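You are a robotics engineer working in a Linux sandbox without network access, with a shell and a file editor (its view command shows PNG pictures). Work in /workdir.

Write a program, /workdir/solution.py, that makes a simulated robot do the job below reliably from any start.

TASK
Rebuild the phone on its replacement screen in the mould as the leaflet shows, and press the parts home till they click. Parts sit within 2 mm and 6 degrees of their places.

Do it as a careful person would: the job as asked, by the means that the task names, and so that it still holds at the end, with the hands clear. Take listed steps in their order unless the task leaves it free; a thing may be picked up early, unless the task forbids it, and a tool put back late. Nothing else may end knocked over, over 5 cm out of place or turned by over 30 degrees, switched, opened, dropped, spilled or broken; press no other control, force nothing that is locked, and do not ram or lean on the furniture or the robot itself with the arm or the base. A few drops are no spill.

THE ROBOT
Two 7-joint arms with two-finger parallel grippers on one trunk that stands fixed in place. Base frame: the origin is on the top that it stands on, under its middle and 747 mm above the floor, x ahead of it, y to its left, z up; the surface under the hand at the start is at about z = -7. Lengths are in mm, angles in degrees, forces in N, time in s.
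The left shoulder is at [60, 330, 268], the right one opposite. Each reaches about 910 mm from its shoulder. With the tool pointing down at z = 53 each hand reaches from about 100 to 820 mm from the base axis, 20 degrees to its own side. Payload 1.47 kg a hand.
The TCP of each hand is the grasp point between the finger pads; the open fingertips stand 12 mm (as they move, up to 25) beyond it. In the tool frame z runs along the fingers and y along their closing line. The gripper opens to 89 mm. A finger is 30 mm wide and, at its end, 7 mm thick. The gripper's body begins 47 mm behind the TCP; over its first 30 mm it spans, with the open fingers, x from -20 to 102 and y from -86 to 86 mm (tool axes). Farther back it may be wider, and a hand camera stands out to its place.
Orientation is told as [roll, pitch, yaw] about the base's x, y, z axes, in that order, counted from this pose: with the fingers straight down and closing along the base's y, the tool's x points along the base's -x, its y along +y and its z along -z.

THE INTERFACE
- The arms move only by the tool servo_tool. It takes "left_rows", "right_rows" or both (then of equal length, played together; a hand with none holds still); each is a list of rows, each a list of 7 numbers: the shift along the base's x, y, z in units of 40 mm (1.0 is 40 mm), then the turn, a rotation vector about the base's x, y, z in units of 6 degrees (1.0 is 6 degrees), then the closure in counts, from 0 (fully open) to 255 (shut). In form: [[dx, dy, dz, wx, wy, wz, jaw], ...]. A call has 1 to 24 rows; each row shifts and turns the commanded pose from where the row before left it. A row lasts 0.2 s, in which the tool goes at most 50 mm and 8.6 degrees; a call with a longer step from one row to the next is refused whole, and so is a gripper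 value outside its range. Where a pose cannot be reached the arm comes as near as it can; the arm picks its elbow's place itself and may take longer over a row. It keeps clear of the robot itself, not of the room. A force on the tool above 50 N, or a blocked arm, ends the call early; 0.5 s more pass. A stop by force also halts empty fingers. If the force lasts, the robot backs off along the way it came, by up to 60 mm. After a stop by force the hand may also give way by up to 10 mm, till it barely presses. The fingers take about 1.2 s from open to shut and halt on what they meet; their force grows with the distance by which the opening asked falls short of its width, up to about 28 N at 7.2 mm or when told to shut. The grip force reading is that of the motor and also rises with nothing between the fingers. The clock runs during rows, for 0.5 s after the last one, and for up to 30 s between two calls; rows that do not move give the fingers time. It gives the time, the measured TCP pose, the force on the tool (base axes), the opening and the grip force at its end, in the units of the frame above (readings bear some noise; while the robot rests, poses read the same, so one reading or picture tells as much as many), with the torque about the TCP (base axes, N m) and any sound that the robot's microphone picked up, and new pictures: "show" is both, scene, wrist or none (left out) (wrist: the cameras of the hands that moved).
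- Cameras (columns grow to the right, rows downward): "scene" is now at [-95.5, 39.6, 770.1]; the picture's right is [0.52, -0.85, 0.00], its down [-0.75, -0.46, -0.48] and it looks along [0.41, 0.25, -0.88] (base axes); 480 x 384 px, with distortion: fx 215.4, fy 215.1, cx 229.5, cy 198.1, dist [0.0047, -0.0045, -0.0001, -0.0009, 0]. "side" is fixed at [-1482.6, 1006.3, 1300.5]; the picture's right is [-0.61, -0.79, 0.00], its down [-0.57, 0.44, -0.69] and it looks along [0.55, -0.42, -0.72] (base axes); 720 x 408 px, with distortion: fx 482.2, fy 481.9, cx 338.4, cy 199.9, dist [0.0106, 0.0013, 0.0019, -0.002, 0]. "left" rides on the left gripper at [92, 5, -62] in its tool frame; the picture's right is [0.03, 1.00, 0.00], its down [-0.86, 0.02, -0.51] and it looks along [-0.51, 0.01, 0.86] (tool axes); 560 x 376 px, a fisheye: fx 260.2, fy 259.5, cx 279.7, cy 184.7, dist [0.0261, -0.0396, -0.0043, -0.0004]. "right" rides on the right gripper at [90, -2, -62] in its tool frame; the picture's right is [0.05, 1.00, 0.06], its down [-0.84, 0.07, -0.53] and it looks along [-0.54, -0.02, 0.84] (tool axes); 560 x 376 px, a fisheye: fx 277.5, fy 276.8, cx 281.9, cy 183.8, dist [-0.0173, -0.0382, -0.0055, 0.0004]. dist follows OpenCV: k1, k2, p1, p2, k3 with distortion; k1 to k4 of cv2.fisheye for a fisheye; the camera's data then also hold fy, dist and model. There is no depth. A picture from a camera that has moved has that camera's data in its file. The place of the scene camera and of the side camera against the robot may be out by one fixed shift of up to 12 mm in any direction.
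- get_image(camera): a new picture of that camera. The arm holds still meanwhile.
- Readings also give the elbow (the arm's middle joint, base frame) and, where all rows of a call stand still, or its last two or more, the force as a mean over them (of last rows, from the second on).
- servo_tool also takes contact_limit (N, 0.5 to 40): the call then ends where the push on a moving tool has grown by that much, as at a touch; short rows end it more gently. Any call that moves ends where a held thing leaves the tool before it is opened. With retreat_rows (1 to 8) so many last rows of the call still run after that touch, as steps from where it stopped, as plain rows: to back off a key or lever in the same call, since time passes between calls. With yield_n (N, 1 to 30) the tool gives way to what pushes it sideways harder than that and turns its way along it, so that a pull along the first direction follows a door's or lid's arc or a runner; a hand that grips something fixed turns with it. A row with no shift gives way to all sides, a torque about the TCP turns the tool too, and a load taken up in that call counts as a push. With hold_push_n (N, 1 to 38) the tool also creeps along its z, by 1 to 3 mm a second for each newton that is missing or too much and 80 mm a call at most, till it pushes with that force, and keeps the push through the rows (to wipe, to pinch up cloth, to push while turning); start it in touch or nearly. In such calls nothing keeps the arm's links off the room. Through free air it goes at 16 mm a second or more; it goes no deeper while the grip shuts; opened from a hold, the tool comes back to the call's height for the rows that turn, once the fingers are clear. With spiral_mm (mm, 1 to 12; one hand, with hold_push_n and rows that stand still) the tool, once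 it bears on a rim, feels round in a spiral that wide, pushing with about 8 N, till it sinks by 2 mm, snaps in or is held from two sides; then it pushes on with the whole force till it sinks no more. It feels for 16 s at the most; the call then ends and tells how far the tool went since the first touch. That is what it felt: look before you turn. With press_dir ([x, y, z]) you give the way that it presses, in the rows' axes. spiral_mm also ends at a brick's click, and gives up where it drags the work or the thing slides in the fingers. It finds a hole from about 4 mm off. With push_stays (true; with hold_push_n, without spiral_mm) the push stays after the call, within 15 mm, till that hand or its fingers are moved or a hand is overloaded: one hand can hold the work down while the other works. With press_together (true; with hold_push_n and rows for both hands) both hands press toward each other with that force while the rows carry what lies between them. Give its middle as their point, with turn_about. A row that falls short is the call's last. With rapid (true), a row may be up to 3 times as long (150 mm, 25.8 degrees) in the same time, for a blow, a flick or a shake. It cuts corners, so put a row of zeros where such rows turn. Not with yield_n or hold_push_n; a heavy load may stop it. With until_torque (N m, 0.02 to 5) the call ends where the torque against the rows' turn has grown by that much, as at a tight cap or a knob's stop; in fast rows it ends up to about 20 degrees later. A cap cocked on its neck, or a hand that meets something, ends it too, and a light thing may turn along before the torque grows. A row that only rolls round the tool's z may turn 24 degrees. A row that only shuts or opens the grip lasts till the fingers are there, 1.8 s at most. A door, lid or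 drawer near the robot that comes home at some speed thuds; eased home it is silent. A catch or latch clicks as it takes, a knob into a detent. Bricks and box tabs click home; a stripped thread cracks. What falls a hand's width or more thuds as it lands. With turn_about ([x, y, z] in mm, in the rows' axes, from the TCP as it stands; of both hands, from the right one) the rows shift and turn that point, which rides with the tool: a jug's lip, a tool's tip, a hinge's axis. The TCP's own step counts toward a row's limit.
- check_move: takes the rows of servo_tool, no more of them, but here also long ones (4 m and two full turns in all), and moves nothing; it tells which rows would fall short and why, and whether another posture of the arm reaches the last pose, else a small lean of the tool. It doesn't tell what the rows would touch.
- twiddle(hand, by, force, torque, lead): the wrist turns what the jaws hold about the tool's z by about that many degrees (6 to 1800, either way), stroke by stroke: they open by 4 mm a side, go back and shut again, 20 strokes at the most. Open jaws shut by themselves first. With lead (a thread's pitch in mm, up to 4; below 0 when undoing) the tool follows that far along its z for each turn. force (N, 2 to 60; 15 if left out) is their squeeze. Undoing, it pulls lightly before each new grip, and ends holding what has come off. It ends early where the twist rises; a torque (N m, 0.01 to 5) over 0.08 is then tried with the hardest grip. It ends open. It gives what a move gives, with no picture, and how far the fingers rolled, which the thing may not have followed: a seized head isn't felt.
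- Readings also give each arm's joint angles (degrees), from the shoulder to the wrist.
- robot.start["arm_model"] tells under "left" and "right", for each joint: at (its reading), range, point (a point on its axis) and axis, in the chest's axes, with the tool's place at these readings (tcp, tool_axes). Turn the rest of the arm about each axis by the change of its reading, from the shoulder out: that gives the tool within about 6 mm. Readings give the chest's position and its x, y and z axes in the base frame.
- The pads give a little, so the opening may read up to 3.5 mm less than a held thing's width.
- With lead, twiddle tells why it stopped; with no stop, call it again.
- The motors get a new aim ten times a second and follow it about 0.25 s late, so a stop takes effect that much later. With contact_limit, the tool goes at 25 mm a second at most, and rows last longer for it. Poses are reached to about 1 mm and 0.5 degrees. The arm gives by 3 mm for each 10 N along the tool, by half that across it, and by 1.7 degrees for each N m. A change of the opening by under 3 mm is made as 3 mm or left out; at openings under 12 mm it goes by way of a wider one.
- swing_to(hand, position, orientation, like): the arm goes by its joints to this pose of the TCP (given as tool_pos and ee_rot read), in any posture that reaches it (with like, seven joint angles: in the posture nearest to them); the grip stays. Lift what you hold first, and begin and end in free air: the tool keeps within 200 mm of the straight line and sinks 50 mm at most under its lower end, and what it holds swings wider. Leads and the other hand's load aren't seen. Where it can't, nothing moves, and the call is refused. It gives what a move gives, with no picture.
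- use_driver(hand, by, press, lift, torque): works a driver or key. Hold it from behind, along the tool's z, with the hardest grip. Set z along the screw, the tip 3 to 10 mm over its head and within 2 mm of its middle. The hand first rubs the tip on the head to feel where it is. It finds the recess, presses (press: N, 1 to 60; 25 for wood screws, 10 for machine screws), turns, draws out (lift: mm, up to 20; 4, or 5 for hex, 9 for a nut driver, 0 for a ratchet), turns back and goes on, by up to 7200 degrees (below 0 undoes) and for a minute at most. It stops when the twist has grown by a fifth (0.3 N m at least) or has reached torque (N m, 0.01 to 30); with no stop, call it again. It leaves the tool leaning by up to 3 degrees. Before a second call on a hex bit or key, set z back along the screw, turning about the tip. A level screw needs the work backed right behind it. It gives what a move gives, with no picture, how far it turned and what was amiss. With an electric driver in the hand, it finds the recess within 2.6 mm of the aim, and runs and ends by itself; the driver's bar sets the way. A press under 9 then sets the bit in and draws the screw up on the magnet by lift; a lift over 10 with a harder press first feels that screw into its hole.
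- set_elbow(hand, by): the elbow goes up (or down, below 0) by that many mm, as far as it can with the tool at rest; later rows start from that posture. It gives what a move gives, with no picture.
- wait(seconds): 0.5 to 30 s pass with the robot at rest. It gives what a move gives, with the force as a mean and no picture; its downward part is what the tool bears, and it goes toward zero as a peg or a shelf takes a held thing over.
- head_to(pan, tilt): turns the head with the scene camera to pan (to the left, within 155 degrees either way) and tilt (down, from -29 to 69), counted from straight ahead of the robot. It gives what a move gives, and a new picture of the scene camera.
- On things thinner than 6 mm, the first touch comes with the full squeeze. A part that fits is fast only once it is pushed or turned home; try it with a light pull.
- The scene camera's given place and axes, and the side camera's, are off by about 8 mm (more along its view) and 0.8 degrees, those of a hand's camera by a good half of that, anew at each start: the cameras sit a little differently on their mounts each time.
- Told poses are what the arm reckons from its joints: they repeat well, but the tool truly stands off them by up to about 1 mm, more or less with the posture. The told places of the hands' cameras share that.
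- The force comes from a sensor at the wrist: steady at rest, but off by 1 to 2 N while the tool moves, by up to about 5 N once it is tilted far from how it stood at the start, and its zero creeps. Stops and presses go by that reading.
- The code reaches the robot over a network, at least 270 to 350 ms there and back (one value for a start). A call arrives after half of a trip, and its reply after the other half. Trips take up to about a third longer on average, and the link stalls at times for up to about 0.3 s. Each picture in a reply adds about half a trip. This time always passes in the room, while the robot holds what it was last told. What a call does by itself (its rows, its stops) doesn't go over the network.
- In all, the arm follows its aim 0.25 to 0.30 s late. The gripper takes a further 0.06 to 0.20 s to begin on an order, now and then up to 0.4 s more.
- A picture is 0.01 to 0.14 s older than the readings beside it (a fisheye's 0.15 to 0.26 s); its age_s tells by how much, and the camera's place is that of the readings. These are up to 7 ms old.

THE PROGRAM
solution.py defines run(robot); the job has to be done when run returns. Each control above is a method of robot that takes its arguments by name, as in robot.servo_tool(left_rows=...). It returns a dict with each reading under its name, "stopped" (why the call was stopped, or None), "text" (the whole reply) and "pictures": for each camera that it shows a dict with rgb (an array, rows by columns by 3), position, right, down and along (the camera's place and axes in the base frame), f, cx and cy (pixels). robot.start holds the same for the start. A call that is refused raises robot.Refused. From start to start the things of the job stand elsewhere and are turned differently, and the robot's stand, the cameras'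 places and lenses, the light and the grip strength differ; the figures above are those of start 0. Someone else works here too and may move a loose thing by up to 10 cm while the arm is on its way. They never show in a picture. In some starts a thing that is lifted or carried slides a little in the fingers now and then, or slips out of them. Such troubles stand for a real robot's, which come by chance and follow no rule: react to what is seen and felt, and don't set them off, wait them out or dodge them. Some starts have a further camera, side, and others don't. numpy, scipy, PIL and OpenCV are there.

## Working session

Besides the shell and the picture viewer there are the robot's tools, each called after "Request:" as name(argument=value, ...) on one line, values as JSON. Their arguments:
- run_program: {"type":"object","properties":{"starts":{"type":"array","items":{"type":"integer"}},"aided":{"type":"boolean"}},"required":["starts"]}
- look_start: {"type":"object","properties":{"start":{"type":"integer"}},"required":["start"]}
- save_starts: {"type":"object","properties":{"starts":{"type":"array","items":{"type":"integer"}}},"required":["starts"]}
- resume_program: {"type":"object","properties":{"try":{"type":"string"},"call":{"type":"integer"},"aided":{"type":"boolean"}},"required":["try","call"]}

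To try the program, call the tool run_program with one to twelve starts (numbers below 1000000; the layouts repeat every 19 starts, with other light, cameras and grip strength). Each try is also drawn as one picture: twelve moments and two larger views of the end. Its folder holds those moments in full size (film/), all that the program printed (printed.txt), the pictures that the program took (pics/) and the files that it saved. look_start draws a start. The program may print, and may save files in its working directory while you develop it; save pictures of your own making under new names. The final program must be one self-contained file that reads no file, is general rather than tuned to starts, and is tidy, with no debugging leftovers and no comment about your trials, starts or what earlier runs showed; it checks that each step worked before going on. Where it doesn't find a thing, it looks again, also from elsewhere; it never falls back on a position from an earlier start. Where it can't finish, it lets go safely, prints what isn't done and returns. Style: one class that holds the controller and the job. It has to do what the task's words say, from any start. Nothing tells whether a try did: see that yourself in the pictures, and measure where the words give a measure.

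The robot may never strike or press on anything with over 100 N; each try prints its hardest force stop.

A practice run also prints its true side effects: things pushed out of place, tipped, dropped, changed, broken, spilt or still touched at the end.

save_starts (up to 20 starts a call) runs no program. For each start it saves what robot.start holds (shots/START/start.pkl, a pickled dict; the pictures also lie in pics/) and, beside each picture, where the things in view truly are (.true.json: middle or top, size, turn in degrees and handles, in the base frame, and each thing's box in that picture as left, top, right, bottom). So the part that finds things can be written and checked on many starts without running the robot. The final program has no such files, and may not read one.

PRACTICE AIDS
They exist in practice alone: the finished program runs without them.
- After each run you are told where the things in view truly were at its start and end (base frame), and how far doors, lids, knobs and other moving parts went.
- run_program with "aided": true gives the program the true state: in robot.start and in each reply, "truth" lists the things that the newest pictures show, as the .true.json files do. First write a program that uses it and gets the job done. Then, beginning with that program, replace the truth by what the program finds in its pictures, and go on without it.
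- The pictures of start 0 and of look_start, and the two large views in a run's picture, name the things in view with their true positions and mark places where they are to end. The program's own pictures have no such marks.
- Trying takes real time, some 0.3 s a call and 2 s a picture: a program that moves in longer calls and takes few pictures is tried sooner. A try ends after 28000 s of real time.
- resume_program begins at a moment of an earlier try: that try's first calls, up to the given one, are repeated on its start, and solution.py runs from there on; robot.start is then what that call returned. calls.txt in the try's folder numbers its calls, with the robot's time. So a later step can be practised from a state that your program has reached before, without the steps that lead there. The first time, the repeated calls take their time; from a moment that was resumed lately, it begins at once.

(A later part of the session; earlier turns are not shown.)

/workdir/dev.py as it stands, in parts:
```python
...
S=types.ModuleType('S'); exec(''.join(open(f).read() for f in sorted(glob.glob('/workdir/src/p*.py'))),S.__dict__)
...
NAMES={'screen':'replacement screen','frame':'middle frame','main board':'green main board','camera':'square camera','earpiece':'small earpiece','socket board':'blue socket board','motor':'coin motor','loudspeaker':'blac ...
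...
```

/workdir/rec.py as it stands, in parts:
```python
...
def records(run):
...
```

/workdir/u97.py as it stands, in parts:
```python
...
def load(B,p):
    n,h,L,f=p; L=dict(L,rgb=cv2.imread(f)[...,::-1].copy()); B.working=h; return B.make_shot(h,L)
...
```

Request:
run_program(starts=[1021,5000,5001,5002,5003,5004,5005,5006], aided=true)

```text
start 1021: the program ran to its end; ended at 2374 s after 662 calls; force stops 0; side effects: none; picture: runs/083_start1021/film.png
truly, at the start (base frame, mm): replacement screen middle [343.0, 178.0, 10.0], turned 26.0 degrees; small earpiece middle [238.0, -388.0, 9.0], turned -103.0 degrees; coin motor middle [237.0, -453.0, 9.0], turned 105.0 degrees; middle frame middle [281.0, 247.0, 11.0], turned 36.0 degrees; green main board middle [334.0, -359.0, 9.0], turned -68.0 degrees; square camera middle [328.0, -469.0, 10.0], turned 101.0 degrees; blue socket board middle [242.0, -248.0, 9.0], turned 101.0 degrees; black loudspeaker middle [241.0, -321.0, 9.0], turned -80.0 degrees; flat battery middle [337.0, -262.0, 10.0], turned 102.0 degrees; steel shield middle [328.0, -412.0, 9.0], turned 67.0 degrees; blue rear cover middle [229.0, 319.0, 8.0], turned 35.0 degrees; leaflet middle [522.0, -125.0, 119.0], turned -84.0 degrees; shell rest middle [283.0, 250.0, 1.0], turned -49.0 degrees
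truly, at the end (base frame, mm): replacement screen middle [315.0, -64.0, 16.0], turned -85.0 degrees; middle frame middle [315.0, -64.0, 19.0], turned -85.0 degrees; green main board middle [319.0, -104.0, 20.0], turned -85.0 degrees; blue socket board middle [317.0, -17.0, 19.0], turned -86.0 degrees; black loudspeaker middle [317.0, -17.0, 22.0], turned -85.0 degrees; flat battery middle [337.0, -261.0, 10.0], turned 102.0 degrees; steel shield middle [268.0, -58.0, 4.0], turned -5.0 degrees; blue rear cover middle [229.0, 319.0, 8.0], turned 35.0 degrees
!!! NOT SEATED shield lab: too many steps
Stopped: lab end. Not done: camera, earpiece, motor, battery, shield, cover.
END 2373.6 5

start 5000: the program ran to its end; ended at 1263 s after 314 calls; force stops 0; side effects: none; picture: runs/083_start5000/film.png
truly, at the start (base frame, mm): replacement screen middle [144.0, -64.0, 12.0], turned 135.0 degrees; small earpiece middle [428.0, 350.0, 13.0], turned -137.0 degrees; coin motor middle [439.0, 237.0, 13.0], turned 48.0 degrees; middle frame middle [81.0, -135.0, 13.0], turned 140.0 degrees; green main board middle [503.0, 304.0, 13.0], turned -148.0 degrees; square camera middle [388.0, 313.0, 14.0], turned 47.0 degrees; blue socket board middle [517.0, 433.0, 13.0], turned 41.0 degrees; black loudspeaker middle [471.0, 389.0, 13.0], turned 65.0 degrees; flat battery middle [571.0, 358.0, 14.0], turned 21.0 degrees; steel shield middle [470.0, 269.0, 13.0], turned -161.0 degrees; blue rear cover middle [213.0, 10.0, 10.0], turned 140.0 degrees; leaflet middle [582.0, 71.0, 122.0], turned -137.0 degrees; component rest middle [483.0, 340.0, 4.0], turned -137.0 degrees; shell rest middle [147.0, -60.0, 4.0], turned -133.0 degrees
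truly, at the end (base frame, mm): replacement screen middle [295.0, 175.0, 20.0], turned -130.0 degrees; small earpiece middle [428.0, 350.0, 13.0], turned -137.0 degrees; coin motor middle [439.0, 237.0, 13.0], turned 48.0 degrees; middle frame middle [295.0, 175.0, 23.0], turned -130.0 degrees; green main board middle [268.0, 144.0, 24.0], turned -131.0 degrees; square camera middle [388.0, 313.0, 14.0], turned 47.0 degrees; blue socket board middle [340.0, 145.0, 5.0], turned -40.0 degrees; black loudspeaker middle [471.0, 389.0, 13.0], turned 65.0 degrees; flat battery middle [571.0, 358.0, 14.0], turned 21.0 degrees; steel shield middle [470.0, 269.0, 13.0], turned -161.0 degrees; blue rear cover middle [213.0, 10.0, 10.0], turned 140.0 degrees
!!! NOT SEATED socket board the socket board was not found
Stopped: the socket board was not found. Not done: camera, earpiece, socket board, motor, loudspeaker, battery, shield, cover.
END 1263.1 3

start 5001: the program ran to its end; ended at 1876 s after 539 calls; force stops 0; side effects: none; picture: runs/083_start5001/film.png
truly, at the start (base frame, mm): replacement screen middle [232.0, 170.0, 10.0], turned -33.0 degrees; small earpiece middle [253.0, -349.0, 11.0], turned -68.0 degrees; coin motor middle [357.0, -380.0, 12.0], turned -81.0 degrees; middle frame middle [281.0, 247.0, 11.0], turned 148.0 degrees; green main board middle [321.0, -297.0, 11.0], turned -79.0 degrees; square camera middle [275.0, -398.0, 12.0], turned -78.0 degrees; blue socket board middle [226.0, -289.0, 11.0], turned -89.0 degrees; black loudspeaker middle [209.0, -240.0, 11.0], turned 90.0 degrees; flat battery middle [286.0, -211.0, 12.0], turned -72.0 degrees; steel shield middle [334.0, -332.0, 11.0], turned -68.0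 degrees; blue rear cover middle [325.0, 328.0, 8.0], turned 157.0 degrees; leaflet middle [560.0, 37.0, 124.0], turned -87.0 degrees; component rest middle [280.0, -303.0, 3.0], turned -68.0 degrees; shell rest middle [278.0, 246.0, 2.0], turned -121.0 degrees; battery carton middle [550.0, 370.0, 95.0], turned -87.0 degrees; battery carton middle [550.0, 380.0, 55.0], turned -93.0 degrees
truly, at the end (base frame, mm): replacement screen middle [252.0, -30.0, 18.0], turned -84.0 degrees; small earpiece middle [253.0, -350.0, 11.0], turned -68.0 degrees; middle frame middle [252.0, -30.0, 21.0], turned -84.0 degrees; green main board middle [256.0, -70.0, 22.0], turned -84.0 degrees; square camera middle [276.0, -399.0, 12.0], turned -78.0 degrees; blue socket board middle [252.0, 19.0, 22.0], turned -83.0 degrees; black loudspeaker middle [252.0, 19.0, 25.0], turned -83.0 degrees; flat battery middle [286.0, -212.0, 12.0], turned -72.0 degrees; steel shield middle [255.0, -64.0, 24.0], turned -84.0 degrees; blue rear cover middle [325.0, 328.0, 8.0], turned 157.0 degrees
Stopped: lab end. Not done: camera, earpiece, motor, battery, cover.
END 1875.4 6

start 5002: the program ran to its end; ended at 1456 s after 438 calls; force stops 1, the hardest at 50 N; side effects: none; picture: runs/083_start5002/film.png
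truly, at the start (base frame, mm): replacement screen middle [309.0, 432.0, 8.0], turned -177.0 degrees; small earpiece middle [162.0, -43.0, 9.0], turned -116.0 degrees; coin motor middle [138.0, -102.0, 9.0], turned -97.0 degrees; middle frame middle [318.0, 529.0, 9.0], turned 6.0 degrees; green main board middle [261.0, -50.0, 8.0], turned -112.0 degrees; square camera middle [224.0, -151.0, 10.0], turned 70.0 degrees; blue socket board middle [214.0, 83.0, 8.0], turned 59.0 degrees; black loudspeaker middle [187.0, 23.0, 9.0], turned -116.0 degrees; flat battery middle [298.0, 45.0, 9.0], turned 58.0 degrees; steel shield middle [243.0, -102.0, 8.0], turned -84.0 degrees; blue rear cover middle [315.0, 612.0, 6.0], turned -178.0 degrees; component rest middle [220.0, -26.0, 0.0], turned -112.0 degrees; leaflet middle [623.0, 277.0, 116.0], turned -93.0 degrees; shell rest middle [315.0, 526.0, 0.0], turned -94.0 degrees
truly, at the end (base frame, mm): replacement screen middle [325.0, 266.0, 15.0], turned -93.0 degrees; middle frame middle [325.0, 266.0, 18.0], turned -93.0 degrees; green main board middle [323.0, 226.0, 19.0], turned -93.0 degrees; blue socket board middle [333.0, 312.0, 19.0], turned -92.0 degrees; black loudspeaker middle [333.0, 312.0, 21.0], turned -94.0 degrees; flat battery middle [299.0, 44.0, 9.0], turned 58.0 degrees; steel shield middle [323.0, 232.0, 21.0], turned -94.0 degrees; blue rear cover middle [315.0, 612.0, 6.0], turned -178.0 degrees
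Stopped: lab end. Not done: camera, earpiece, motor, battery, cover.
END 1456.3 6

start 5003: the program ran to its end; ended at 1585 s after 509 calls; force stops 1, the hardest at 50 N; side effects: none; picture: runs/083_start5003/film.png
truly, at the start (base frame, mm): replacement screen middle [251.0, -127.0, 13.0], turned -159.0 degrees; middle frame middle [235.0, -38.0, 14.0], turned 19.0 degrees; green main board middle [293.0, 555.0, 14.0], turned -87.0 degrees; blue socket board middle [206.0, 670.0, 14.0], turned 69.0 degrees; black loudspeaker middle [204.0, 608.0, 15.0], turned -92.0 degrees; flat battery middle [300.0, 651.0, 15.0], turned 75.0 degrees; steel shield middle [288.0, 509.0, 14.0], turned 90.0 degrees; blue rear cover middle [226.0, 55.0, 11.0], turned 13.0 degrees; leaflet middle [583.0, 167.0, 124.0], turned -101.0 degrees; shell rest middle [239.0, -37.0, 5.0], turned -85.0 degrees; component rest middle [246.0, 569.0, 6.0], turned -95.0 degrees
truly, at the end (base frame, mm): replacement screen middle [290.0, 266.0, 21.0], turned -95.0 degrees; small earpiece middle [196.0, 537.0, 15.0], turned -95.0 degrees; coin motor middle [282.0, 452.0, 15.0], turned 105.0 degrees; middle frame middle [290.0, 266.0, 24.0], turned -95.0 degrees; green main board middle [286.0, 224.0, 25.0], turned -95.0 degrees; square camera middle [194.0, 476.0, 16.0], turned -90.0 degrees; blue socket board middle [300.0, 313.0, 25.0], turned -94.0 degrees; black loudspeaker middle [300.0, 313.0, 28.0], turned -95.0 degrees; flat battery middle [300.0, 651.0, 15.0], turned 75.0 degrees; steel shield middle [287.0, 231.0, 27.0], turned -95.0 degrees; blue rear cover middle [226.0, 55.0, 11.0], turned 13.0 degrees
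Stopped: lab end. Not done: camera, earpiece, motor, battery, cover.
END 1584.5 6

start 5004: the program ran to its end; ended at 2106 s after 673 calls; force stops 1, the hardest at 50 N; side effects: none; picture: runs/083_start5004/film.png
truly, at the start (base frame, mm): replacement screen middle [253.0, 370.0, 12.0], turned 125.0 degrees; small earpiece middle [184.0, -139.0, 12.0], turned 99.0 degrees; coin motor middle [175.0, -200.0, 12.0], turned 56.0 degrees; middle frame middle [311.0, 461.0, 13.0], turned 118.0 degrees; green main board middle [275.0, -127.0, 12.0], turned -110.0 degrees; square camera middle [262.0, -221.0, 13.0], turned -98.0 degrees; blue socket board middle [194.0, -79.0, 11.0], turned -102.0 degrees; black loudspeaker middle [201.0, -11.0, 12.0], turned 88.0 degrees; flat battery middle [293.0, -32.0, 13.0], turned -101.0 degrees; steel shield middle [271.0, -167.0, 11.0], turned 97.0 degrees; blue rear cover middle [365.0, 539.0, 10.0], turned -31.0 degrees; component rest middle [233.0, -111.0, 3.0], turned -98.0 degrees; leaflet middle [563.0, 182.0, 132.0], turned -110.0 degrees; shell rest middle [312.0, 457.0, 3.0], turned -125.0 degrees
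truly, at the end (base frame, mm): replacement screen middle [305.0, 160.0, 17.0], turned -96.0 degrees; small earpiece middle [184.0, -139.0, 12.0], turned 99.0 degrees; coin motor middle [175.0, -200.0, 12.0], turned 56.0 degrees; middle frame middle [305.0, 160.0, 20.0], turned -96.0 degrees; green main board middle [301.0, 121.0, 21.0], turned -96.0 degrees; square camera middle [263.0, -221.0, 13.0], turned -98.0 degrees; black loudspeaker middle [316.0, 205.0, 23.0], turned -96.0 degrees; flat battery middle [293.0, -32.0, 13.0], turned -101.0 degrees; steel shield middle [270.0, 172.0, 6.0], turned -6.0 degrees; blue rear cover middle [363.0, 535.0, 10.0], turned -32.0 degrees
!!! NOT SEATED shield lab: too many steps
Stopped: lab end. Not done: camera, earpiece, motor, battery, shield, cover.
END 2105.8 5

start 5005: the program ran to its end; ended at 3287 s after 843 calls; force stops 0; side effects: none; picture: runs/083_start5005/film.png
truly, at the start (base frame, mm): replacement screen middle [223.0, 601.0, 16.0], turned -1.0 degrees; small earpiece middle [144.0, 4.0, 16.0], turned 74.0 degrees; coin motor middle [144.0, -55.0, 16.0], turned 76.0 degrees; middle frame middle [220.0, 517.0, 17.0], turned -23.0 degrees; green main board middle [236.0, 28.0, 15.0], turned -103.0 degrees; square camera middle [239.0, -63.0, 17.0], turned -77.0 degrees; blue socket board middle [143.0, 126.0, 15.0], turned -74.0 degrees; black loudspeaker middle [144.0, 62.0, 16.0], turned 81.0 degrees; flat battery middle [241.0, 113.0, 16.0], turned 114.0 degrees; steel shield middle [239.0, -16.0, 15.0], turned 100.0 degrees; blue rear cover middle [231.0, 686.0, 14.0], turned 179.0 degrees; leaflet middle [464.0, 172.0, 142.0], turned -100.0 degrees; shell rest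 middle [227.0, 603.0, 7.0], turned -93.0 degrees; component rest middle [190.0, 37.0, 7.0], turned -89.0 degrees
truly, at the end (base frame, mm): replacement screen middle [197.0, 283.0, 21.0], turned -92.0 degrees; small earpiece middle [144.0, 4.0, 16.0], turned 75.0 degrees; middle frame middle [197.0, 283.0, 24.0], turned -92.0 degrees; green main board middle [196.0, 244.0, 26.0], turned -92.0 degrees; square camera middle [239.0, -63.0, 17.0], turned -77.0 degrees; blue socket board middle [204.0, 328.0, 25.0], turned -91.0 degrees; black loudspeaker middle [204.0, 328.0, 27.0], turned -91.0 degrees; flat battery middle [241.0, 113.0, 16.0], turned 114.0 degrees; steel shield middle [255.0, 325.0, 6.0], turned 166.0 degrees; blue rear cover middle [231.0, 686.0, 14.0], turned 179.0 degrees; leaflet middle [464.0, 172.0, 142.0], turned -100.0 degrees
!!! NOT SEATED shield lab: too many steps
Stopped: lab end. Not done: camera, earpiece, motor, battery, shield, cover.
END 3286.7 5

start 5006: the program ran to its end; ended at 1844 s after 580 calls; force stops 0; side effects: none; picture: runs/083_start5006/film.png
truly, at the start (base frame, mm): replacement screen middle [357.0, 187.0, 11.0], turned 38.0 degrees; small earpiece middle [220.0, -326.0, 12.0], turned -82.0 degrees; coin motor middle [217.0, -382.0, 12.0], turned -84.0 degrees; middle frame middle [310.0, 268.0, 12.0], turned -134.0 degrees; green main board middle [313.0, -304.0, 11.0], turned -95.0 degrees; square camera middle [304.0, -399.0, 13.0], turned -93.0 degrees; blue socket board middle [222.0, -269.0, 11.0], turned 85.0 degrees; black loudspeaker middle [228.0, -203.0, 12.0], turned -89.0 degrees; flat battery middle [319.0, -217.0, 12.0], turned 86.0 degrees; steel shield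 middle [309.0, -351.0, 11.0], turned -94.0 degrees; blue rear cover middle [248.0, 343.0, 9.0], turned 34.0 degrees; leaflet middle [544.0, -41.0, 128.0], turned -90.0 degrees; component rest middle [266.0, -295.0, 3.0], turned -93.0 degrees
truly, at the end (base frame, mm): replacement screen middle [289.0, -5.0, 18.0], turned -88.0 degrees; small earpiece middle [220.0, -326.0, 12.0], turned -82.0 degrees; coin motor middle [217.0, -382.0, 12.0], turned -84.0 degrees; middle frame middle [289.0, -5.0, 21.0], turned -88.0 degrees; green main board middle [290.0, -45.0, 22.0], turned -88.0 degrees; square camera middle [304.0, -399.0, 13.0], turned -93.0 degrees; blue socket board middle [292.0, 41.0, 22.0], turned -89.0 degrees; black loudspeaker middle [292.0, 41.0, 24.0], turned -88.0 degrees; flat battery middle [319.0, -217.0, 12.0], turned 86.0 degrees; steel shield middle [290.0, -38.0, 24.0], turned -88.0 degrees; blue rear cover middle [248.0, 343.0, 9.0], turned 34.0 degrees
Stopped: lab end. Not done: camera, earpiece, motor, battery, cover.
END 1844.1 6
```

```bash
cd /workdir; cat lg.sh; cat u89.py; for s in 1021 5000 5001 5002 5003 5004 5005 5006; do echo $s; awk '/^== /{if(n)print "  "n, c; n=$2" "$3; c=0} /^ locate/{c++} END{print "  "n,c}' runs/083_start$s/log.txt | tr '\n' ';'; echo; done
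```

```text
#!/bin/bash
# lg.sh RUN [from-part] [to-part]   env W=width, N=max lines per part
f=$(ls -d /workdir/runs/$1)/log.txt
sed -E 's/ +\| [0-9.]+ (stopped: )?touch.*//; s/ +\| [0-9.]+ / |/; s/  +/ /g; s/\[ /[/g; s/ \]/]/g; s/off guess //; s/(^| |\[|-)0\./\1./g; s/locate [a-z ]*(l|r)(eft|ight)/L \1/; s/stopped in row [0-9]+ \([a-z]+ hand\): //; s/; the commanded.*//; s/ \(the readings.*//; s/Trying again/TA/; s/ phone \[[^]]*\]//; s/, /,/g; s/last look/ll/' $f | grep -v '^\s*$' | grep -v 'can: row 1$\|^ elbow' | awk -v a="== $2" -v b="== $3" -v n=${N:-1000} 'BEGIN{p=(a=="== ")} /^==/{k=0} b!="== "&&index($0,b)==1{if(p)exit} a!="== "&&index($0,a)==1{p=1} p&&k++<n' | cut -c1-${W:-150}
# u89.py RUN part [max]: compact story of a part: belief against truth at each locate, and what was done
from rec import *
import re
d=glob.glob('runs/'+sys.argv[1]+'*')[0]; part=sys.argv[2]; R=pickle.load(open(d+'/records.pkl','rb'))
txt=open(d+'/log.txt').read(); txt=re.sub(r' +\| [0-9.]+ [^\n]*50 N[^\n]*\n',' 50N ',txt); txt=re.sub(r' +\| [0-9.]+ [^\n]*out of reach[^\n]*\n','~',txt); txt=re.sub(r' +\| [0-9.]+ [^\n]*\n','',txt)
blk=[b for b in txt.split('\n== ')[1:] if b.startswith(part)][0]
last=None; rs=[]
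for r in R:
    for t in r['truth'] or []:
        if t['name']==NAMES[part]: last=(*S.carry(np.linalg.inv(r['mould']),t['centre']).round().astype(int).tolist(),t['tilt'])
    if r['tag']=='locate' and r['name']==part: rs.append((r,last))
prev=None
for k,((r,t),seg) in enumerate(zip(rs,blk.split(' locate ')[1:])):
    if len(sys.argv)>3 and k>=int(sys.argv[3]): break
    o=[]
    for m in re.finditer(r"  way \w+ (\([^)]*\)) \S+ risk (\S+)|last look (\S+)|down (\S+)|lifted (\S+)|(snag|50N|LET GO|put|pressed)|rest \('\w+', (\d+)\)|touch (\d+ \S+)|slid \[([^\]]*)\] \[([^\]]*)\]|Trying again: ([^\n]*)|sighting (\d+ \S+)",seg):
        g=m.groups()
        o.append(g[0].replace(' ','')+' r'+g[1] if g[0] else 'll'+g[2] if g[2] else 'dn'+g[3] if g[3] else 'w'+g[4] if g[4] else g[5] if g[5] else 'rest'+g[6] if g[6] else 't'+g[7] if g[7] else 'slid %.0f/%.0f'%tuple(np.hypot(*np.array(x.split(),float)[:2]) for x in(g[9],g[8])) if g[8] else ('' if 'missed' in g[10] or 'did not get' in g[10] else '!'+g[10].replace('the ','').replace(part,'')[:22]) if g[10] else 'S'+g[11])
    b=S.carry(np.linalg.inv(r['mould']),r['pose'][:3,3]).round().astype(int).tolist()
    print(k,r['hand'][0],'%.2f'%r['likeness'],*b,r['roll'],('T'+str(t).replace(' ','')) if t!=prev else '','|',' '.join(x for x in o if x),'noway%d'%seg.count('no way') if 'no way' in seg else '','~' if '~' in seg else ''); prev=t
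1021
  screen 225.5 3;  frame 357.8 3;  main board 3;  socket board 8;  loudspeaker 934.7 6;  shield 1183.6 20;
5000
  screen 202.4 3;  frame 327.3 3;  main board 3;  socket board 8;
5001
  screen 284.7 3;  frame 392.1 3;  main board 3;  socket board 6;  loudspeaker 890.5 7;  shield 1221.3 7;
5002
  screen 293.3 3;  frame 395.7 3;  main board 3;  socket board 10;  loudspeaker 996.3 6;  shield 1228.3 6;
5003
  screen 195.1 3;  frame 320.2 3;  main board 3;  socket board 8;  loudspeaker 968.5 6;  shield 1204.0 8;
5004
  screen 213.3 5;  frame 405.3 3;  main board 3;  socket board 8;  loudspeaker 946.6 8;  shield 1274.3 20;
5005
  screen 240.2 3;  frame 356.0 3;  main board 3;  socket board 20;  loudspeaker 1705.0 9;  shield 2051.6 20;
5006
  screen 230.6 3;  frame 362.6 3;  main board 3;  socket board 20;  loudspeaker 1344.7 6;  shield 1567.6 6;
```

```bash
cd /workdir && for a in "1021 shield 12" "5004 shield 12" "5005 shield 20"; do set -- $a; echo "-- $a"; python3 u89.py 083_start$1 $2 $3; done; for a in 5000 5005 5006 5002; do echo "-- $a socket"; python3 u89.py 083_start$a "socket board" 18; done
```

```text
-- 1021 shield 12
0 r 0.90 347 -15 -7 0 T(348,-14,-5,0) | (0,0,0,0,0,0,1.1,0) r0.0 ll0.92 dn0.3 w49.7 LET GO  ~
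1 r 0.21 79 5 -20 0 T(-10,-46,-10,0) |   ~
2 r 0.07 33 -1 8 0  | S7 0.83  ~
3 r 0.41 326 -3 8 0  | S9 0.79  
4 r 0.57 286 -9 -9 0  | (0,0,0,0,0,0,1.1,0) r0.0 ll0.56 dn-0.3 w0.0  
5 r 0.57 286 -11 -9 0  | (0,180,0,0,0,0,1.1,0) r0.0 ll0.52 dn-0.3 w0.0  
6 r 0.56 286 -12 -9 0  | S9 0.96  ~
7 r 0.89 361 -145 3 180  |   
8 r 0.89 364 -142 5 180  | (1,180,-13,180,-24,9,1.0,26) r12.8 rest5 t21 -1.04 slid 25/26  ~
9 r 0.77 382 -158 -20 0  | (1,0,-13,0,-18,0,2.8,18) r12.8 rest4 t25 -0.88 slid 17/17  ~
10 r 0.89 373 -149 1 180  |   ~
11 r 0.86 375 -146 2 180  | rest4 !fingers do not feel .  
-- 5004 shield 12
0 r 0.87 329 3 -4 0 T(329,1,-6,0) | (0,0,0,0,0,0,1.1,0) r0.0 ll0.87 dn0.6 w0.0  
1 r 0.87 329 4 -4 0 T(327,2,-6,0) | (0,0,0,0,0,0,1.1,0) r0.0 ll0.9 dn0.5 w0.0  
2 r 0.87 328 5 -4 0 T(327,3,-6,0) | (0,180,0,0,0,0,1.1,0) r0.0 ll0.86 dn0.2grip w0.0  ~
3 r 0.88 330 -2 -5 0 T(329,-4,-6,0) | (0,0,0,0,0,0,1.1,0) r0.0 ll0.93 dn-0.2 w0.0  
4 r 0.89 328 -3 -5 0 T(327,-5,-6,0) | (0,180,0,0,0,0,1.1,0) r0.0 ll0.88 dn-0.2 w49.2 LET GO  
5 r 0.62 33 39 -11 180 T(-8,-35,-10,0) |   
6 r 0.08 35 3 2 0  | S4 1.0  ~
7 r 0.66 270 36 -17 0  | (1,0,0,0,0,0,1.1,0) r12.8 rest2 t18 0.61 slid 3/25  
8 r 0.76 253 36 -18 180  |   
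9 r 0.66 251 36 -18 0  | (1,0,0,0,0,0,1.1,0) r12.8 rest2 t18 1.13 slid 9/17  
10 r 0.70 255 36 -19 0  | (1,0,0,0,0,0,1.1,0) r12.8 rest2 t18 2.12 slid 7/25  
11 r 0.68 244 36 -19 0  |   
-- 5005 shield 20
0 l 0.92 298 49 -7 0 T(297,50,-6,0) | (0,0,0,0,0,0,6.9,14) r0.0 ll0.93 dn-0.1 w48.3 LET GO  
1 l 0.16 35 2 5 0 T(-19,42,-11,0) |   ~
2 l 0.17 35 1 5 0  | S1 1.09  ~
3 l 0.87 -19 42 -11 0  | (1,180,0,0,6,9,9.8,15) r12.8 rest4 t25 -0.69 slid 11/10  ~
4 l 0.85 -29 43 -12 0 T(-30,42,-11,0) | (1,180,0,0,3,6,8.2,14) r12.8 rest4 t17 15.87 !something is in way of  
5 l 0.84 -29 43 -12 0  | (1,180,0,0,3,6,8.2,14) r12.8 rest5 t24 14.48 !something is in way of  
6 l 0.87 -29 43 -12 0  | (1,180,-5,0,3,9,7.9,14) r12.8 rest7 t22 -0.1 slid 1/26  
7 l 0.87 -29 43 -12 0 T(-29,43,-11,0) |   
8 l 0.83 -29 43 -12 0 T(-30,42,-11,0) | (1,180,0,0,3,6,8.2,14) r12.8 rest4 t25 0.01 slid 10/10  ~
9 l 0.80 -37 46 -11 0 T(-38,46,-11,0) | (1,180,0,0,0,6,7.0,15) r12.8 rest4 t25 -0.01 slid 1/24  ~
10 r 0.85 -37 46 -11 0 T(-37,46,-10,0) |   
11 l 0.84 -37 46 -12 0 T(-38,46,-11,0) | (1,180,0,0,-3,9,6.4,17) r12.8 rest4 t25 1.12 slid 5/24  ~
12 r 0.85 -37 46 -11 0 T(-37,46,-10,0) |   ~
13 l 0.82 -37 46 -12 0 T(-38,46,-11,0) | (1,180,5,0,0,6,7.1,15) r12.8 rest4 t25 17.2 !something is in way of  
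14 l 0.86 -37 46 -12 0  | (1,180,-5,0,3,9,7.9,14) r12.8 rest5 t21 0.13 slid 11/12  ~
15 l 0.86 -44 57 -17 0 T(-44,57,-15,26) | (1,180,0,0,-6,0,3.4,13) r12.8 rest2 t18 3.06 slid 17/17  ~
16 l 0.56 -45 56 -16 180  |   ~
17 l 0.42 -44 56 -16 180  | S10 0.77  ~
18 r 0.39 313 55 1 0 T(-44,57,-14,26) | S11 0.75  ~
19 l 0.47 240 50 -23 180 T(-44,57,-15,26) |   ~
-- 5000 socket
0 l 0.89 -340 2 -7 0 T(-341,2,-6,0) | (0,180,0,0,0,0,6.0,0) r0.0 ll0.62 dn-0.3 w35.6 LET GO  ~
1 l 0.03 -48 6 3 0 T(-3,41,-11,0) |   
2 l 0.03 -48 6 4 0  | S7 0.84  ~
3 l 0.82 -3 41 -13 0 T(-3,41,-12,0) | (0,180,0,0,12,0,4.1,12) r5.0 ll0.82 dn4.1 w0.0  
4 r 0.71 -3 41 -12 0 T(-3,41,-11,0) | (0,0,0,0,-12,0,4.1,12) r5.0 ll0.12 ! is no longer seen whe  ~
5 r 0.71 -3 41 -12 0  | (1,180,0,0,0,0,5.7,0) r12.8 rest1 t18 0.26 slid 15/16  
6 r 0.40 -6 54 -15 0 T(-6,54,-14,55) |   
7 r 0.42 -6 54 -16 0  |   ~
-- 5005 socket
0 l 0.89 158 -49 -6 0 T(158,-50,-6,0) | (0,180,0,0,0,0,13.0,16) r0.0 ll0.9 dn0.2 snag w0.0  
1 l 0.87 156 -31 -8 0 T(157,-31,-8,23) | (1,180,13,0,0,0,5.6,19) r0.0 ll0.84 dn-1.8 w16.8 LET GO  
2 l -0.02 -45 9 3 0 T(7,45,-11,0) |   ~
3 l -0.02 -45 9 3 0  | S0 1.11  ~
4 l 0.86 7 45 -12 0  | (1,180,17,0,0,-3,6.0,20) r12.8 rest4 t18 1.08 slid 27/26  
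5 l 0.86 6 59 -21 0 T(6,59,-20,0) | (0,180,-9,0,0,0,13.1,16) r10.0 ll0.8 dn1.3 w0.0  
6 l 0.89 5 59 -21 0 T(5,58,-20,0) | (1,180,9,0,0,-3,7.1,19) r12.8 rest2 t18 0.1 slid 9/17  ~
7 l 0.90 9 66 -21 0 T(9,66,-20,0) | (1,180,13,0,0,0,5.5,19) r12.8 rest4 t25 0.81 slid 5/17  
8 l 0.87 5 69 -21 0 T(5,69,-20,0) | (1,180,0,0,21,0,9.9,13) r4.6 ll0.85 dn0.4grip snag w0.0  
9 l 0.89 5 69 -21 0 T(5,68,-20,0) | (1,180,13,0,0,0,5.5,19) r11.3 rest4 t25 1.07 slid 10/10  ~
10 r 0.89 14 69 -20 0 T(15,69,-19,0) | (1,180,0,0,-12,0,4.3,16) r4.4 ll0.91 dn-0.0grip snag w0.0  
11 r 0.89 15 68 -21 0 T(16,68,-19,0) | (0,0,13,0,0,0,12.1,14) r10.0 rest4 t25 1.21 slid 10/10  
12 l 0.87 8 63 -21 0 T(8,62,-20,0) | (1,180,13,0,0,0,5.5,19) r12.8 rest2 t18 -0.07 slid 2/10  ~
13 l 0.87 8 64 -21 0 T(8,64,-20,0) | (1,180,13,0,0,0,5.5,19) r12.8 rest2 t18 0.29 slid 11/16  
14 l 0.86 -1 70 -21 0 T(0,69,-20,0) | (1,180,0,0,24,0,10.2,13) r4.9 ll0.86 dn0.0 snag w0.0  ~
15 l 0.89 -1 70 -21 0 T(-1,70,-20,0) | (0,180,0,0,-24,0,8.0,30) r3.5 rest4 t25 0.27 slid 9/10  ~
16 l 0.90 8 71 -21 0 T(8,70,-20,0) | (1,180,0,0,21,0,9.9,13) r4.6 ll0.85 dn-0.0 w16.1 put  
17 l 0.82 -46 8 4 0 T(-47,8,5,0) | rest2 t20 -0.08 slid 2/3  
-- 5006 socket
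0 r 0.88 261 -79 -7 0 T(261,-78,-6,0) | (0,0,0,0,9,6,9.3,11) r0.0 ll0.89 dn-0.7 w34.0 LET GO  
1 r -0.00 -46 6 3 0 T(0,41,-11,0) |   ~
2 r -0.01 -47 6 3 0  | S0 1.06  
3 r 0.83 -1 40 -12 0 T(-1,41,-11,0) | (0,0,0,0,12,0,4.0,12) r2.8 ll0.75 dn0.3grip snag w0.0  
4 r 0.81 0 40 -12 0 T(0,40,-11,0) | (0,0,0,0,12,0,4.0,12) r2.8 ll0.76 dn0.3 snag w0.0  
5 l 0.86 1 40 -12 0 T(1,40,-11,0) | (0,180,0,0,-12,0,4.0,12) r2.8 ll0.04 ! is no longer seen whe  ~
6 l 0.84 1 40 -12 0  | (0,180,0,0,-21,0,4.1,21) r3.3 rest4 t25 15.68 !something is in way of  ~
7 l 0.86 1 41 -12 0 T(1,41,-11,0) | (0,180,0,0,-21,0,4.1,21) r3.3 ll-0.01 ! is no longer seen whe  ~
8 l 0.86 1 41 -12 0  | (1,180,0,0,0,0,5.5,0) r12.8 rest0 t18 4.35 slid 16/17  
9 l 0.84 1 41 -12 0  | (0,180,0,0,-12,0,4.0,12) r2.8 ll0.03 ! is no longer seen whe  ~
10 l 0.87 1 41 -12 0  | (0,180,0,0,-12,0,4.0,12) r2.8 rest0 t18 4.56 slid 24/24  
11 l 0.82 2 41 -12 0  |   ~
12 l 0.86 1 41 -12 0  | (0,180,0,0,-12,0,4.0,12) r2.8 ll0.01 ! is no longer seen whe  ~
13 l 0.86 1 41 -12 0  | (0,180,0,0,-12,0,4.0,12) r2.8 ll0.02 ! is no longer seen whe  ~
14 l 0.86 1 41 -12 0  | (0,180,0,0,-21,0,4.1,21) r3.3 ll-0.02 ! is no longer seen whe  ~
15 l 0.87 1 41 -12 0  | (0,0,0,0,12,0,4.0,12) r2.8 rest4 t25 14.46 !something is in way of  ~
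16 l 0.86 1 41 -12 0  | (0,0,0,0,12,0,4.0,12) r2.8 ll0.74 dn0.1 w33.2 put  
17 l 0.88 -46 6 5 0 T(-46,6,7,1) | rest2 t0 0.87 slid 1/1  
-- 5002 socket
0 l 0.90 188 -101 -7 0 T(189,-101,-6,0) | (0,0,0,0,0,0,5.9,0) r0.0 ll0.87 dn-1.1 w34.5 LET GO  
1 l 0.01 -47 6 5 0 T(-9,-41,-11,0) |   ~
2 l -0.00 -47 6 5 0  | S0 1.11  
3 l 0.86 -8 -41 -12 0  | (0,0,0,0,-12,0,4.0,12) r5.0 ll0.12 ! is no longer seen whe  
4 l 0.81 -8 -41 -12 0  | (0,0,0,0,-12,0,4.0,12) r5.0 ll0.08 ! is no longer seen whe  
5 l 0.81 -8 -41 -12 0  | (1,180,0,0,0,0,5.6,0) r12.8 rest5 t25 15.21 !something is in way of  
6 l 0.87 -8 -41 -12 0  | (1,180,0,0,0,0,5.6,0) r12.8 rest0 t18 0.56 slid 17/17  ~
7 l 0.89 -14 -61 -21 0 T(-15,-61,-20,0) | (0,0,0,0,-12,0,4.0,12) r3.0 ll0.79 dn-0.1 w33.5 put  ~
8 l 0.86 -47 6 4 0 T(-47,6,6,0) | rest2 t0 1.9 pressed  ~
9 l 0.88 -47 6 3 0 T(-47,6,5,0) |   
```

```bash
cd /workdir
cat rec.py; cat rv.py; for s in 5002 5003 5004; do grep -B2 -A2 "50 N" runs/083_start$s/log.txt | cut -c1-220; done; W=130 N=2 ./lg.sh 083_start5004 main; sed -n 1,8p src/p1_models.py; sed -n 23,45p src/p1_models.py; grep -n '"shield"' -A8 src/p1_models.py
```

```text
from dev import *
_G=pickle.load(open('/workdir/gains.pkl','rb'))
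def records(run):
    d=sorted(glob.glob(f'/workdir/runs/{run}*'))[0]; R=pickle.load(open(d+'/records.pkl','rb'))
    idx={}
    for f in sorted(glob.glob(d+'/pics/*.json')):
        if 'true' not in f: idx.setdefault(tuple(np.round(json.load(open(f))['position'],1)),[]).append(f[:-5]+'.png')
    keys=list(idx); K=np.array(keys)
    for r in R:
        r['dir']=d; r.setdefault('gain',_G.get((run,r['hand']),np.ones(3)))
        for s in r['shots']:
            dd=np.linalg.norm(K-np.array(s['lens']['position']),axis=1); s['files']=[f for k in np.flatnonzero(dd<0.3) for f in idx[keys[k]]]
    return R
_B=fake(9)
def restore(r):
    B=_B; h=r['hand']; B.mount[h]=r['mount'].copy(); B.scales={k:r['scale'] for k in S.HANDS}; B.mould={k:r['mould'].copy() for k in S.HANDS}; B.phone=r['phone'].copy(); B.seated=list(r['seated']); B.working=h; B.roll={n:(r.get("roll") or 180*bool(r.get("upturned")))*(n==r["name"]) for n in S.SHAPES}; B.gain[h]=np.float32(r['gain'])
    shots=[]
    for s in r['shots']:
        for f in s['files']:
            rgb=cv2.imread(f)[...,::-1]
            if int(rgb.sum())==s['total']: break
        else: raise KeyError('picture missing')
        shots.append(B.make_shot(h,dict(s['lens'],rgb=rgb.copy()),s['tool'],s['opening']))
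    return B,shots
# rv.py RUN  -> list records ; rv.py RUN half zoom ncol idx[:shot]... -> crops round the estimated pose
from rec import *
R=records(sys.argv[1])
if len(sys.argv)<4:
    for i,r in enumerate(R):
        if len(sys.argv)==3 and r['name']!=sys.argv[2]: continue
        t=[t for t in r['truth'] or [] if t['name']==NAMES.get(r['name'])]
        print(i,r['tag'],r['name'],r['hand'][0],pp(r['pose']).round(1) if r.get('pose') is not None else '',round(r.get('likeness',0),2),(t[0]['centre'],t[0]['foot_top_z'][0],t[0]['yaw'],t[0]['tilt']) if t else '')
    sys.exit()
half,z,nc=int(sys.argv[2]),float(sys.argv[3]),int(sys.argv[4]); ims=[]
for a in sys.argv[5:]:
    i,k=(list(map(int,a.split(':')))+[0])[:2]; r=R[i]; B,shots=restore(r); s=shots[k]; P=r['pose']
    c=B.project(s,P[:3,3]).round().astype(int); im=np.pad(gam(s.rgb),((half,half),(half,half),(0,0)))[c[1]:c[1]+2*half,c[0]:c[0]+2*half]
    im=cv2.resize(im,None,fx=z,fy=z,interpolation=cv2.INTER_CUBIC).copy()
    if os.environ.get('O'):
        sl=B.model(r['name']).slabs[0].corners; q=(B.project(s,S.carry(P,sl[:len(sl)//2]*B.scale))-c+half+.5)*z
        cv2.polylines(im,[q.round().astype(np.int32)],True,(255,0,0),1)
    ims.append(label(im,f"{a} {r['tag']}"))
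save('a',grid(ims,nc))
  offset [ 0.12 -0.03  1.51 -0.01  0.02 -0.42] phone [ 0.26  0.19 -0.03]
  rest ('left', 2) 0.0  touch 0 1.73 drag      | 1214.4 heard: snap, pop
     | 1214.4 stopped in row 2 (left hand): the force on the tool passed its limit at 50 N (the readings are from after the stop); the commanded pose is now the measured one
pressed [-1. -0.  4.] [-0.88 -0.27  0.63] False
     | 1215.7 heard: snap
  offset [ 0.56  0.02  1.5  -0.02 -0.   -0.02] phone [0.2  0.1  0.18]
  rest ('left', 2) 0.0  touch 0 1.87 drag      | 1190.2 heard: snap
     | 1190.2 stopped in row 2 (left hand): the force on the tool passed its limit at 50 N (the readings are from after the stop); the commanded pose is now the measured one
pressed [0. 0. 1.] [-0.15 -0.02  0.87] True
 locate loudspeaker left  {0: 0.83, 180: 0.05} 4 off guess [-0.2 -0.6 -1.5  0.   0.   0.2] z 5.77
  offset [-0.31  0.3   0.86  0.    0.    0.08] phone [0. 0. 0.]
  rest ('left', 0) 0.0  touch 0 -0.26 drag      | 505.1 heard: snap
     | 505.1 stopped in row 2 (left hand): the force on the tool passed its limit at 50 N (the readings are from after the stop); the commanded pose is now the measured one
pressed [-0.  1.  2.] [-0.27 -0.81 -1.46] True
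 locate frame left  {0: 0.85} 2 off guess [ 0.4  0.  -1.2  0.  -0.   0. ] z 1.71
== main board 518.3
 L l {0: .88} 2 [-2.7 -1. .7 -. -. 2.5] z -5.82
== socket board 645.2
 L l {0: .92} 2 [-2.8 -.3 .7 . -. -4.6] z -5.91
== loudspeaker 946.6
 L r {0: .88} 2 [1.6 -.5 1.8 -. -. -1.5] z -5.47
== shield 1274.3
 L r {0: .87} 6 [-7.3 1.7 3.3 -. . -180.] z -4.22
COLOURS = {
    "plate": (123, 124, 127), "white": (176, 167, 160), "orange": (203, 107, 60), "steel": (138, 133, 127),
    "black": (30, 29, 30), "grey": (43, 42, 42), "rest": (50, 49, 52), "label": (178, 173, 172),
    "print": (105, 101, 99), "amber": (172, 100, 28), "green": (45, 77, 56), "copper": (125, 85, 58),
    "gold": (145, 117, 58), "brass": (108, 86, 40), "blue": (40, 49, 108), "cover": (44, 51, 87),
    "navy": (41, 47, 60), "lens": (33, 49, 82), "red": (126, 49, 41), "yellow": (167, 132, 41),
}
SHAPES = {
        ("orange", 37.6, 52, -36.4, -29.2, -12, 7.2, 1),
        ("orange", 60.6, 67.8, 11, 22.4, -12, 7.2, 1),
        ("orange", 60.6, 67.8, -22.4, -11, -12, 7.2, 1),
    ],
    "screen": [
        ("black", -60, 60, -28.5, 28.5, 0, 1.6, 7.5),
        ("steel", -59.7, 59.7, -28.2, 28.2, 1.6, 2.1, 7.2),
        ("grey", -57.3, -50.7, -19.3, 19.3, 2.1, 2.1, 0),
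        ("amber", -53, 21, -16.4, -7.5, 2.1, 2.1, 0),
        ("grey", 21, 28.5, -17.3, -7, 2.1, 2.1, 0),
        ("label", -9.5, 19, 6.5, 21, 2.1, 2.1, 0),
        ("print", -5.7, 14.5, 9.5, 18.3, 2.1, 2.1, 0),
    ],
    "frame": [
        ("black", -60, 60, -28.5, 28.5, 0, 1.2, 7.5),
        ("steel", -59, 59, -27.5, 27.5, 1.2, 1.2, 6.5),
        ("grey", -25, 5.6, 9.4, 18.6, 1.2, 1.2, 0),
        ("grey", -28.9, 1.8, -18.6, -9.4, 1.2, 1.2, 0),
        ("amber", -35.8, 22.3, -3.3, 3.3, 1.2, 1.2, 0),
        ("black", -60, 60, -28.5, 28.5, 1.2, 3.2, 7.5, 1.0),
        ("black", -37.7, -36.5, -26, 26, 1.2, 3.5, 0),
        ("black", 22.9, 24.1, -26, 26, 1.2, 3.5, 0),
        ("black", -36.5, -24.5, 24, 25, 1.2, 3.5, 0),
107:    "shield": [
108-        ("steel", -9.1, 9.1, -25.2, 25.2, 0, 1.5, 0.7),
109-        ("grey", 4.9, 9.1, -25.2, 25.2, 1.5, 1.5, 0),
110-        ("gold", -5, -2.4, 20, 22.6, 1.5, 1.5, 1.3),
111-        ("gold", -5, -2.4, -22.6, -20, 1.5, 1.5, 1.3),
112-        ("print", -6.3, -5.7, -16.5, 16.5, 1.5, 1.5, 0),
113-        ("print", 1.4, 2, -16.5, 16.5, 1.5, 1.5, 0),
114-    ],
115-    "cover": [
```

```bash
cd /workdir && cat > u103.py <<'E'
from rec import *
import re
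rows=[]
for d in sorted(glob.glob('runs/0[4-9]*')):
    if int(d[5:8])<52: continue
    try: R=pickle.load(open(d+'/records.pkl','rb')); log=open(d+'/log.txt').read()
    except Exception: continue
    z={}; 
    for i,r in enumerate(R):
        if r['tag']=='pre' and r['name'] not in z and r['name'] not in S.SHELLS:
            t=[t for t in r['truth'] or [] if t['name']==NAMES[r['name']]]
            sec=[b for b in log.split('\n== ')[1:] if b.startswith(r['name'])][0]
            miss=sec.split('held')[0].count('missed')
            if t: z[r['name']]=(r['guess'][2,3]-r['mould'][2,3],t[0]['foot_top_z'][0]-r['mould'][2,3],r['hand'],miss)
    rows.append((d[5:8]+d[14:],z))
for n in S.ORDER:
    if n in S.SHELLS: continue
    v=np.array([(z[n][0]-z[n][1],z[n][0]-np.median([q[0] for m,q in z.items() if m!=n]),z[n][1]-np.median([q[1] for m,q in z.items() if m!=n]),z[n][3]) for _,z in rows if n in z and len(z)>3])
    print(n,len(v),'err',v[:,0].mean().round(2),v[:,0].std().round(2),'vs others',v[:,1].mean().round(2),v[:,1].std().round(2),np.sort(v[:,1])[[0,1,-2,-1]].round(1),'true vs others',v[:,2].mean().round(2),v[:,2].std().round(2),'misses',[(int(m),round(float(e),1)) for _,e,_,m in v if m])
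E
python3 u103.py; python3 rv.py 083_start1021 shield | head -24
```

```text
46 locate shield r [ 327.1 -411.7    7.1    0.    -0.    66.7] 0.9 ([328.0, -412.0, 9.0], 8.0, 67.0, 0)
47 pre shield r [ 327.6 -411.4    7.1    0.    -0.    66.4] 0.92 ([328.0, -412.0, 9.0], 8.0, 67.0, 0)
48 locate shield r [ 325.5 -143.5   -5.7   -0.     0.   -85.3] 0.21 ([268.0, -58.0, 4.0], 3.0, -5.0, 0)
49 locate shield r [315.8 -97.7  22.2  -0.   -0.  -85.9] 0.07 ([268.0, -58.0, 4.0], 3.0, -5.0, 0)
50 again shield r [280.8 -53.7   0.8   0.   -0.  174.7] 0 ([268.0, -58.0, 4.0], 3.0, -5.0, 0)
51 again shield r [278.1 -60.1  16.3   3.6 -14.5  -2.6] 0 ([268.0, -58.0, 4.0], 3.0, -5.0, 0)
52 again shield r [278.1 -60.1  16.3   3.6 -14.5  -2.6] 0 ([268.0, -58.0, 4.0], 3.0, -5.0, 0)
53 again shield r [273.  -65.8  18.2   5.2  16.5 178.7] 0 ([268.0, -58.0, 4.0], 3.0, -5.0, 0)
54 again shield r [ 331.8 -404.3  -15.8   -0.     0.    88.1] 0 ([268.0, -58.0, 4.0], 3.0, -5.0, 0)
55 again shield r [ 331.8 -404.3  -15.8   -0.     0.    88.1] 0 ([268.0, -58.0, 4.0], 3.0, -5.0, 0)
56 again shield l [ 331.8 -404.3  -15.8   -0.     0.    88.1] 0 ([268.0, -58.0, 4.0], 3.0, -5.0, 0)
57 again shield l [ 331.8 -404.3  -15.8   -0.     0.    88.1] 0 ([268.0, -58.0, 4.0], 3.0, -5.0, 0)
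58 locate shield r [ 337.6 -390.    22.5    0.    -0.   -91.5] 0.41 ([268.0, -58.0, 4.0], 3.0, -5.0, 0)
59 again shield r [350.7 -24.3   1.   -2.5  -2.2   4. ] 0 ([268.0, -58.0, 4.0], 3.0, -5.0, 0)
60 again shield r [278.8 -60.   16.5   1.6 -15.6  -0.3] 0 ([268.0, -58.0, 4.0], 3.0, -5.0, 0)
61 again shield r [278.8 -60.   16.5   1.6 -15.6  -0.3] 0 ([268.0, -58.0, 4.0], 3.0, -5.0, 0)
62 again shield r [273.  -65.9  18.2   5.3  16.8 178.7] 0 ([268.0, -58.0, 4.0], 3.0, -5.0, 0)
63 again shield r [273.  -65.9  18.2   5.3  16.8 178.7] 0 ([268.0, -58.0, 4.0], 3.0, -5.0, 0)
64 again shield r [273.  -65.9  18.2   5.3  16.8 178.7] 0 ([268.0, -58.0, 4.0], 3.0, -5.0, 0)
65 again shield l [273.  -65.9  18.2   5.3  16.8 178.7] 0 ([268.0, -58.0, 4.0], 3.0, -5.0, 0)
66 again shield l [273.  -65.9  18.2   5.3  16.8 178.7] 0 ([268.0, -58.0, 4.0], 3.0, -5.0, 0)
67 again shield r [273.  -65.9  18.2   5.3  16.8 178.7] 0 ([268.0, -58.0, 4.0], 3.0, -5.0, 0)
68 again shield r [ 328.1 -349.    -0.7  -10.1   -3.4   86.8] 0 ([268.0, -58.0, 4.0], 3.0, -5.0, 0)
69 locate shield r [ 328.  -350.3    5.2    0.    -0.    88.2] 0.57 ([268.0, -58.0, 4.0], 3.0, -5.0, 0)Traceback (most recent call last):
  File "/workdir/u103.py", line 12, in <module>
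    sec=[b for b in log.split('\n== ')[1:] if b.startswith(r['name'])][0]
        ~~~~~~~~~~~~~~~~~~~~~~~~~~~~~~~~~~~~~~~~~~~~~~~~~~~~~~~~~~~~~~^^^
IndexError: list index out of range
```

```bash
cd /workdir && sed -i "s/log.split('\\\\n== ')\[1:\]/('\\\\n'+log).split('\\\\n== ')[1:]/" u103.py && python3 u103.py; python3 rv.py 083_start1021 70 2.5 3 51:0 51:1 52:0 53:0 53:1 50:0
```

```text
main board 67 err -0.36 0.54 vs others -0.29 0.35 [-1.3 -1.   0.4  0.6] true vs others 0.04 0.26 misses []
camera 60 err 0.09 0.62 vs others 0.18 0.34 [-1.  -0.4  0.8  0.8] true vs others -0.03 0.42 misses [(1, 0.4)]
earpiece 60 err -0.02 0.64 vs others 0.19 0.35 [-0.9 -0.5  0.8  0.8] true vs others 0.08 0.44 misses [(1, 0.3), (13, -0.3), (1, -0.2)]
socket board 67 err 0.0 0.84 vs others 0.01 0.51 [-3.4 -0.7  0.7  0.7] true vs others -0.07 1.12 misses [(1, 0.2)]
motor 57 err -0.13 0.61 vs others -0.14 0.34 [-0.9 -0.8  0.6  0.8] true vs others -0.07 0.18 misses [(1, 0.2), (3, -0.5), (1, 0.4)]
loudspeaker 55 err -0.16 0.56 vs others -0.06 0.36 [-1.1 -1.1  0.5  0.9] true vs others -0.05 0.21 misses [(3, -1.1)]
battery 36 err -0.22 0.36 vs others -0.19 0.34 [-0.9 -0.8  0.5  0.6] true vs others -0.05 0.2 misses []
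shield 42 err 0.12 0.62 vs others 0.2 0.38 [-0.8 -0.4  0.9  1.6] true vs others -0.04 0.22 misses [(8, -0.8), (2, 0.1), (2, 1.6)]Traceback (most recent call last):
  File "/workdir/rv.py", line 14, in <module>
    im=cv2.resize(im,None,fx=z,fy=z,interpolation=cv2.INTER_CUBIC).copy()
       ~~~~~~~~~~^^^^^^^^^^^^^^^^^^^^^^^^^^^^^^^^^^^^^^^^^^^^^^^^^
cv2.error: OpenCV(4.12.0) /io/opencv/modules/imgproc/src/resize.cpp:4208: error: (-215:Assertion failed) !ssize.empty() in function 'resize'
```

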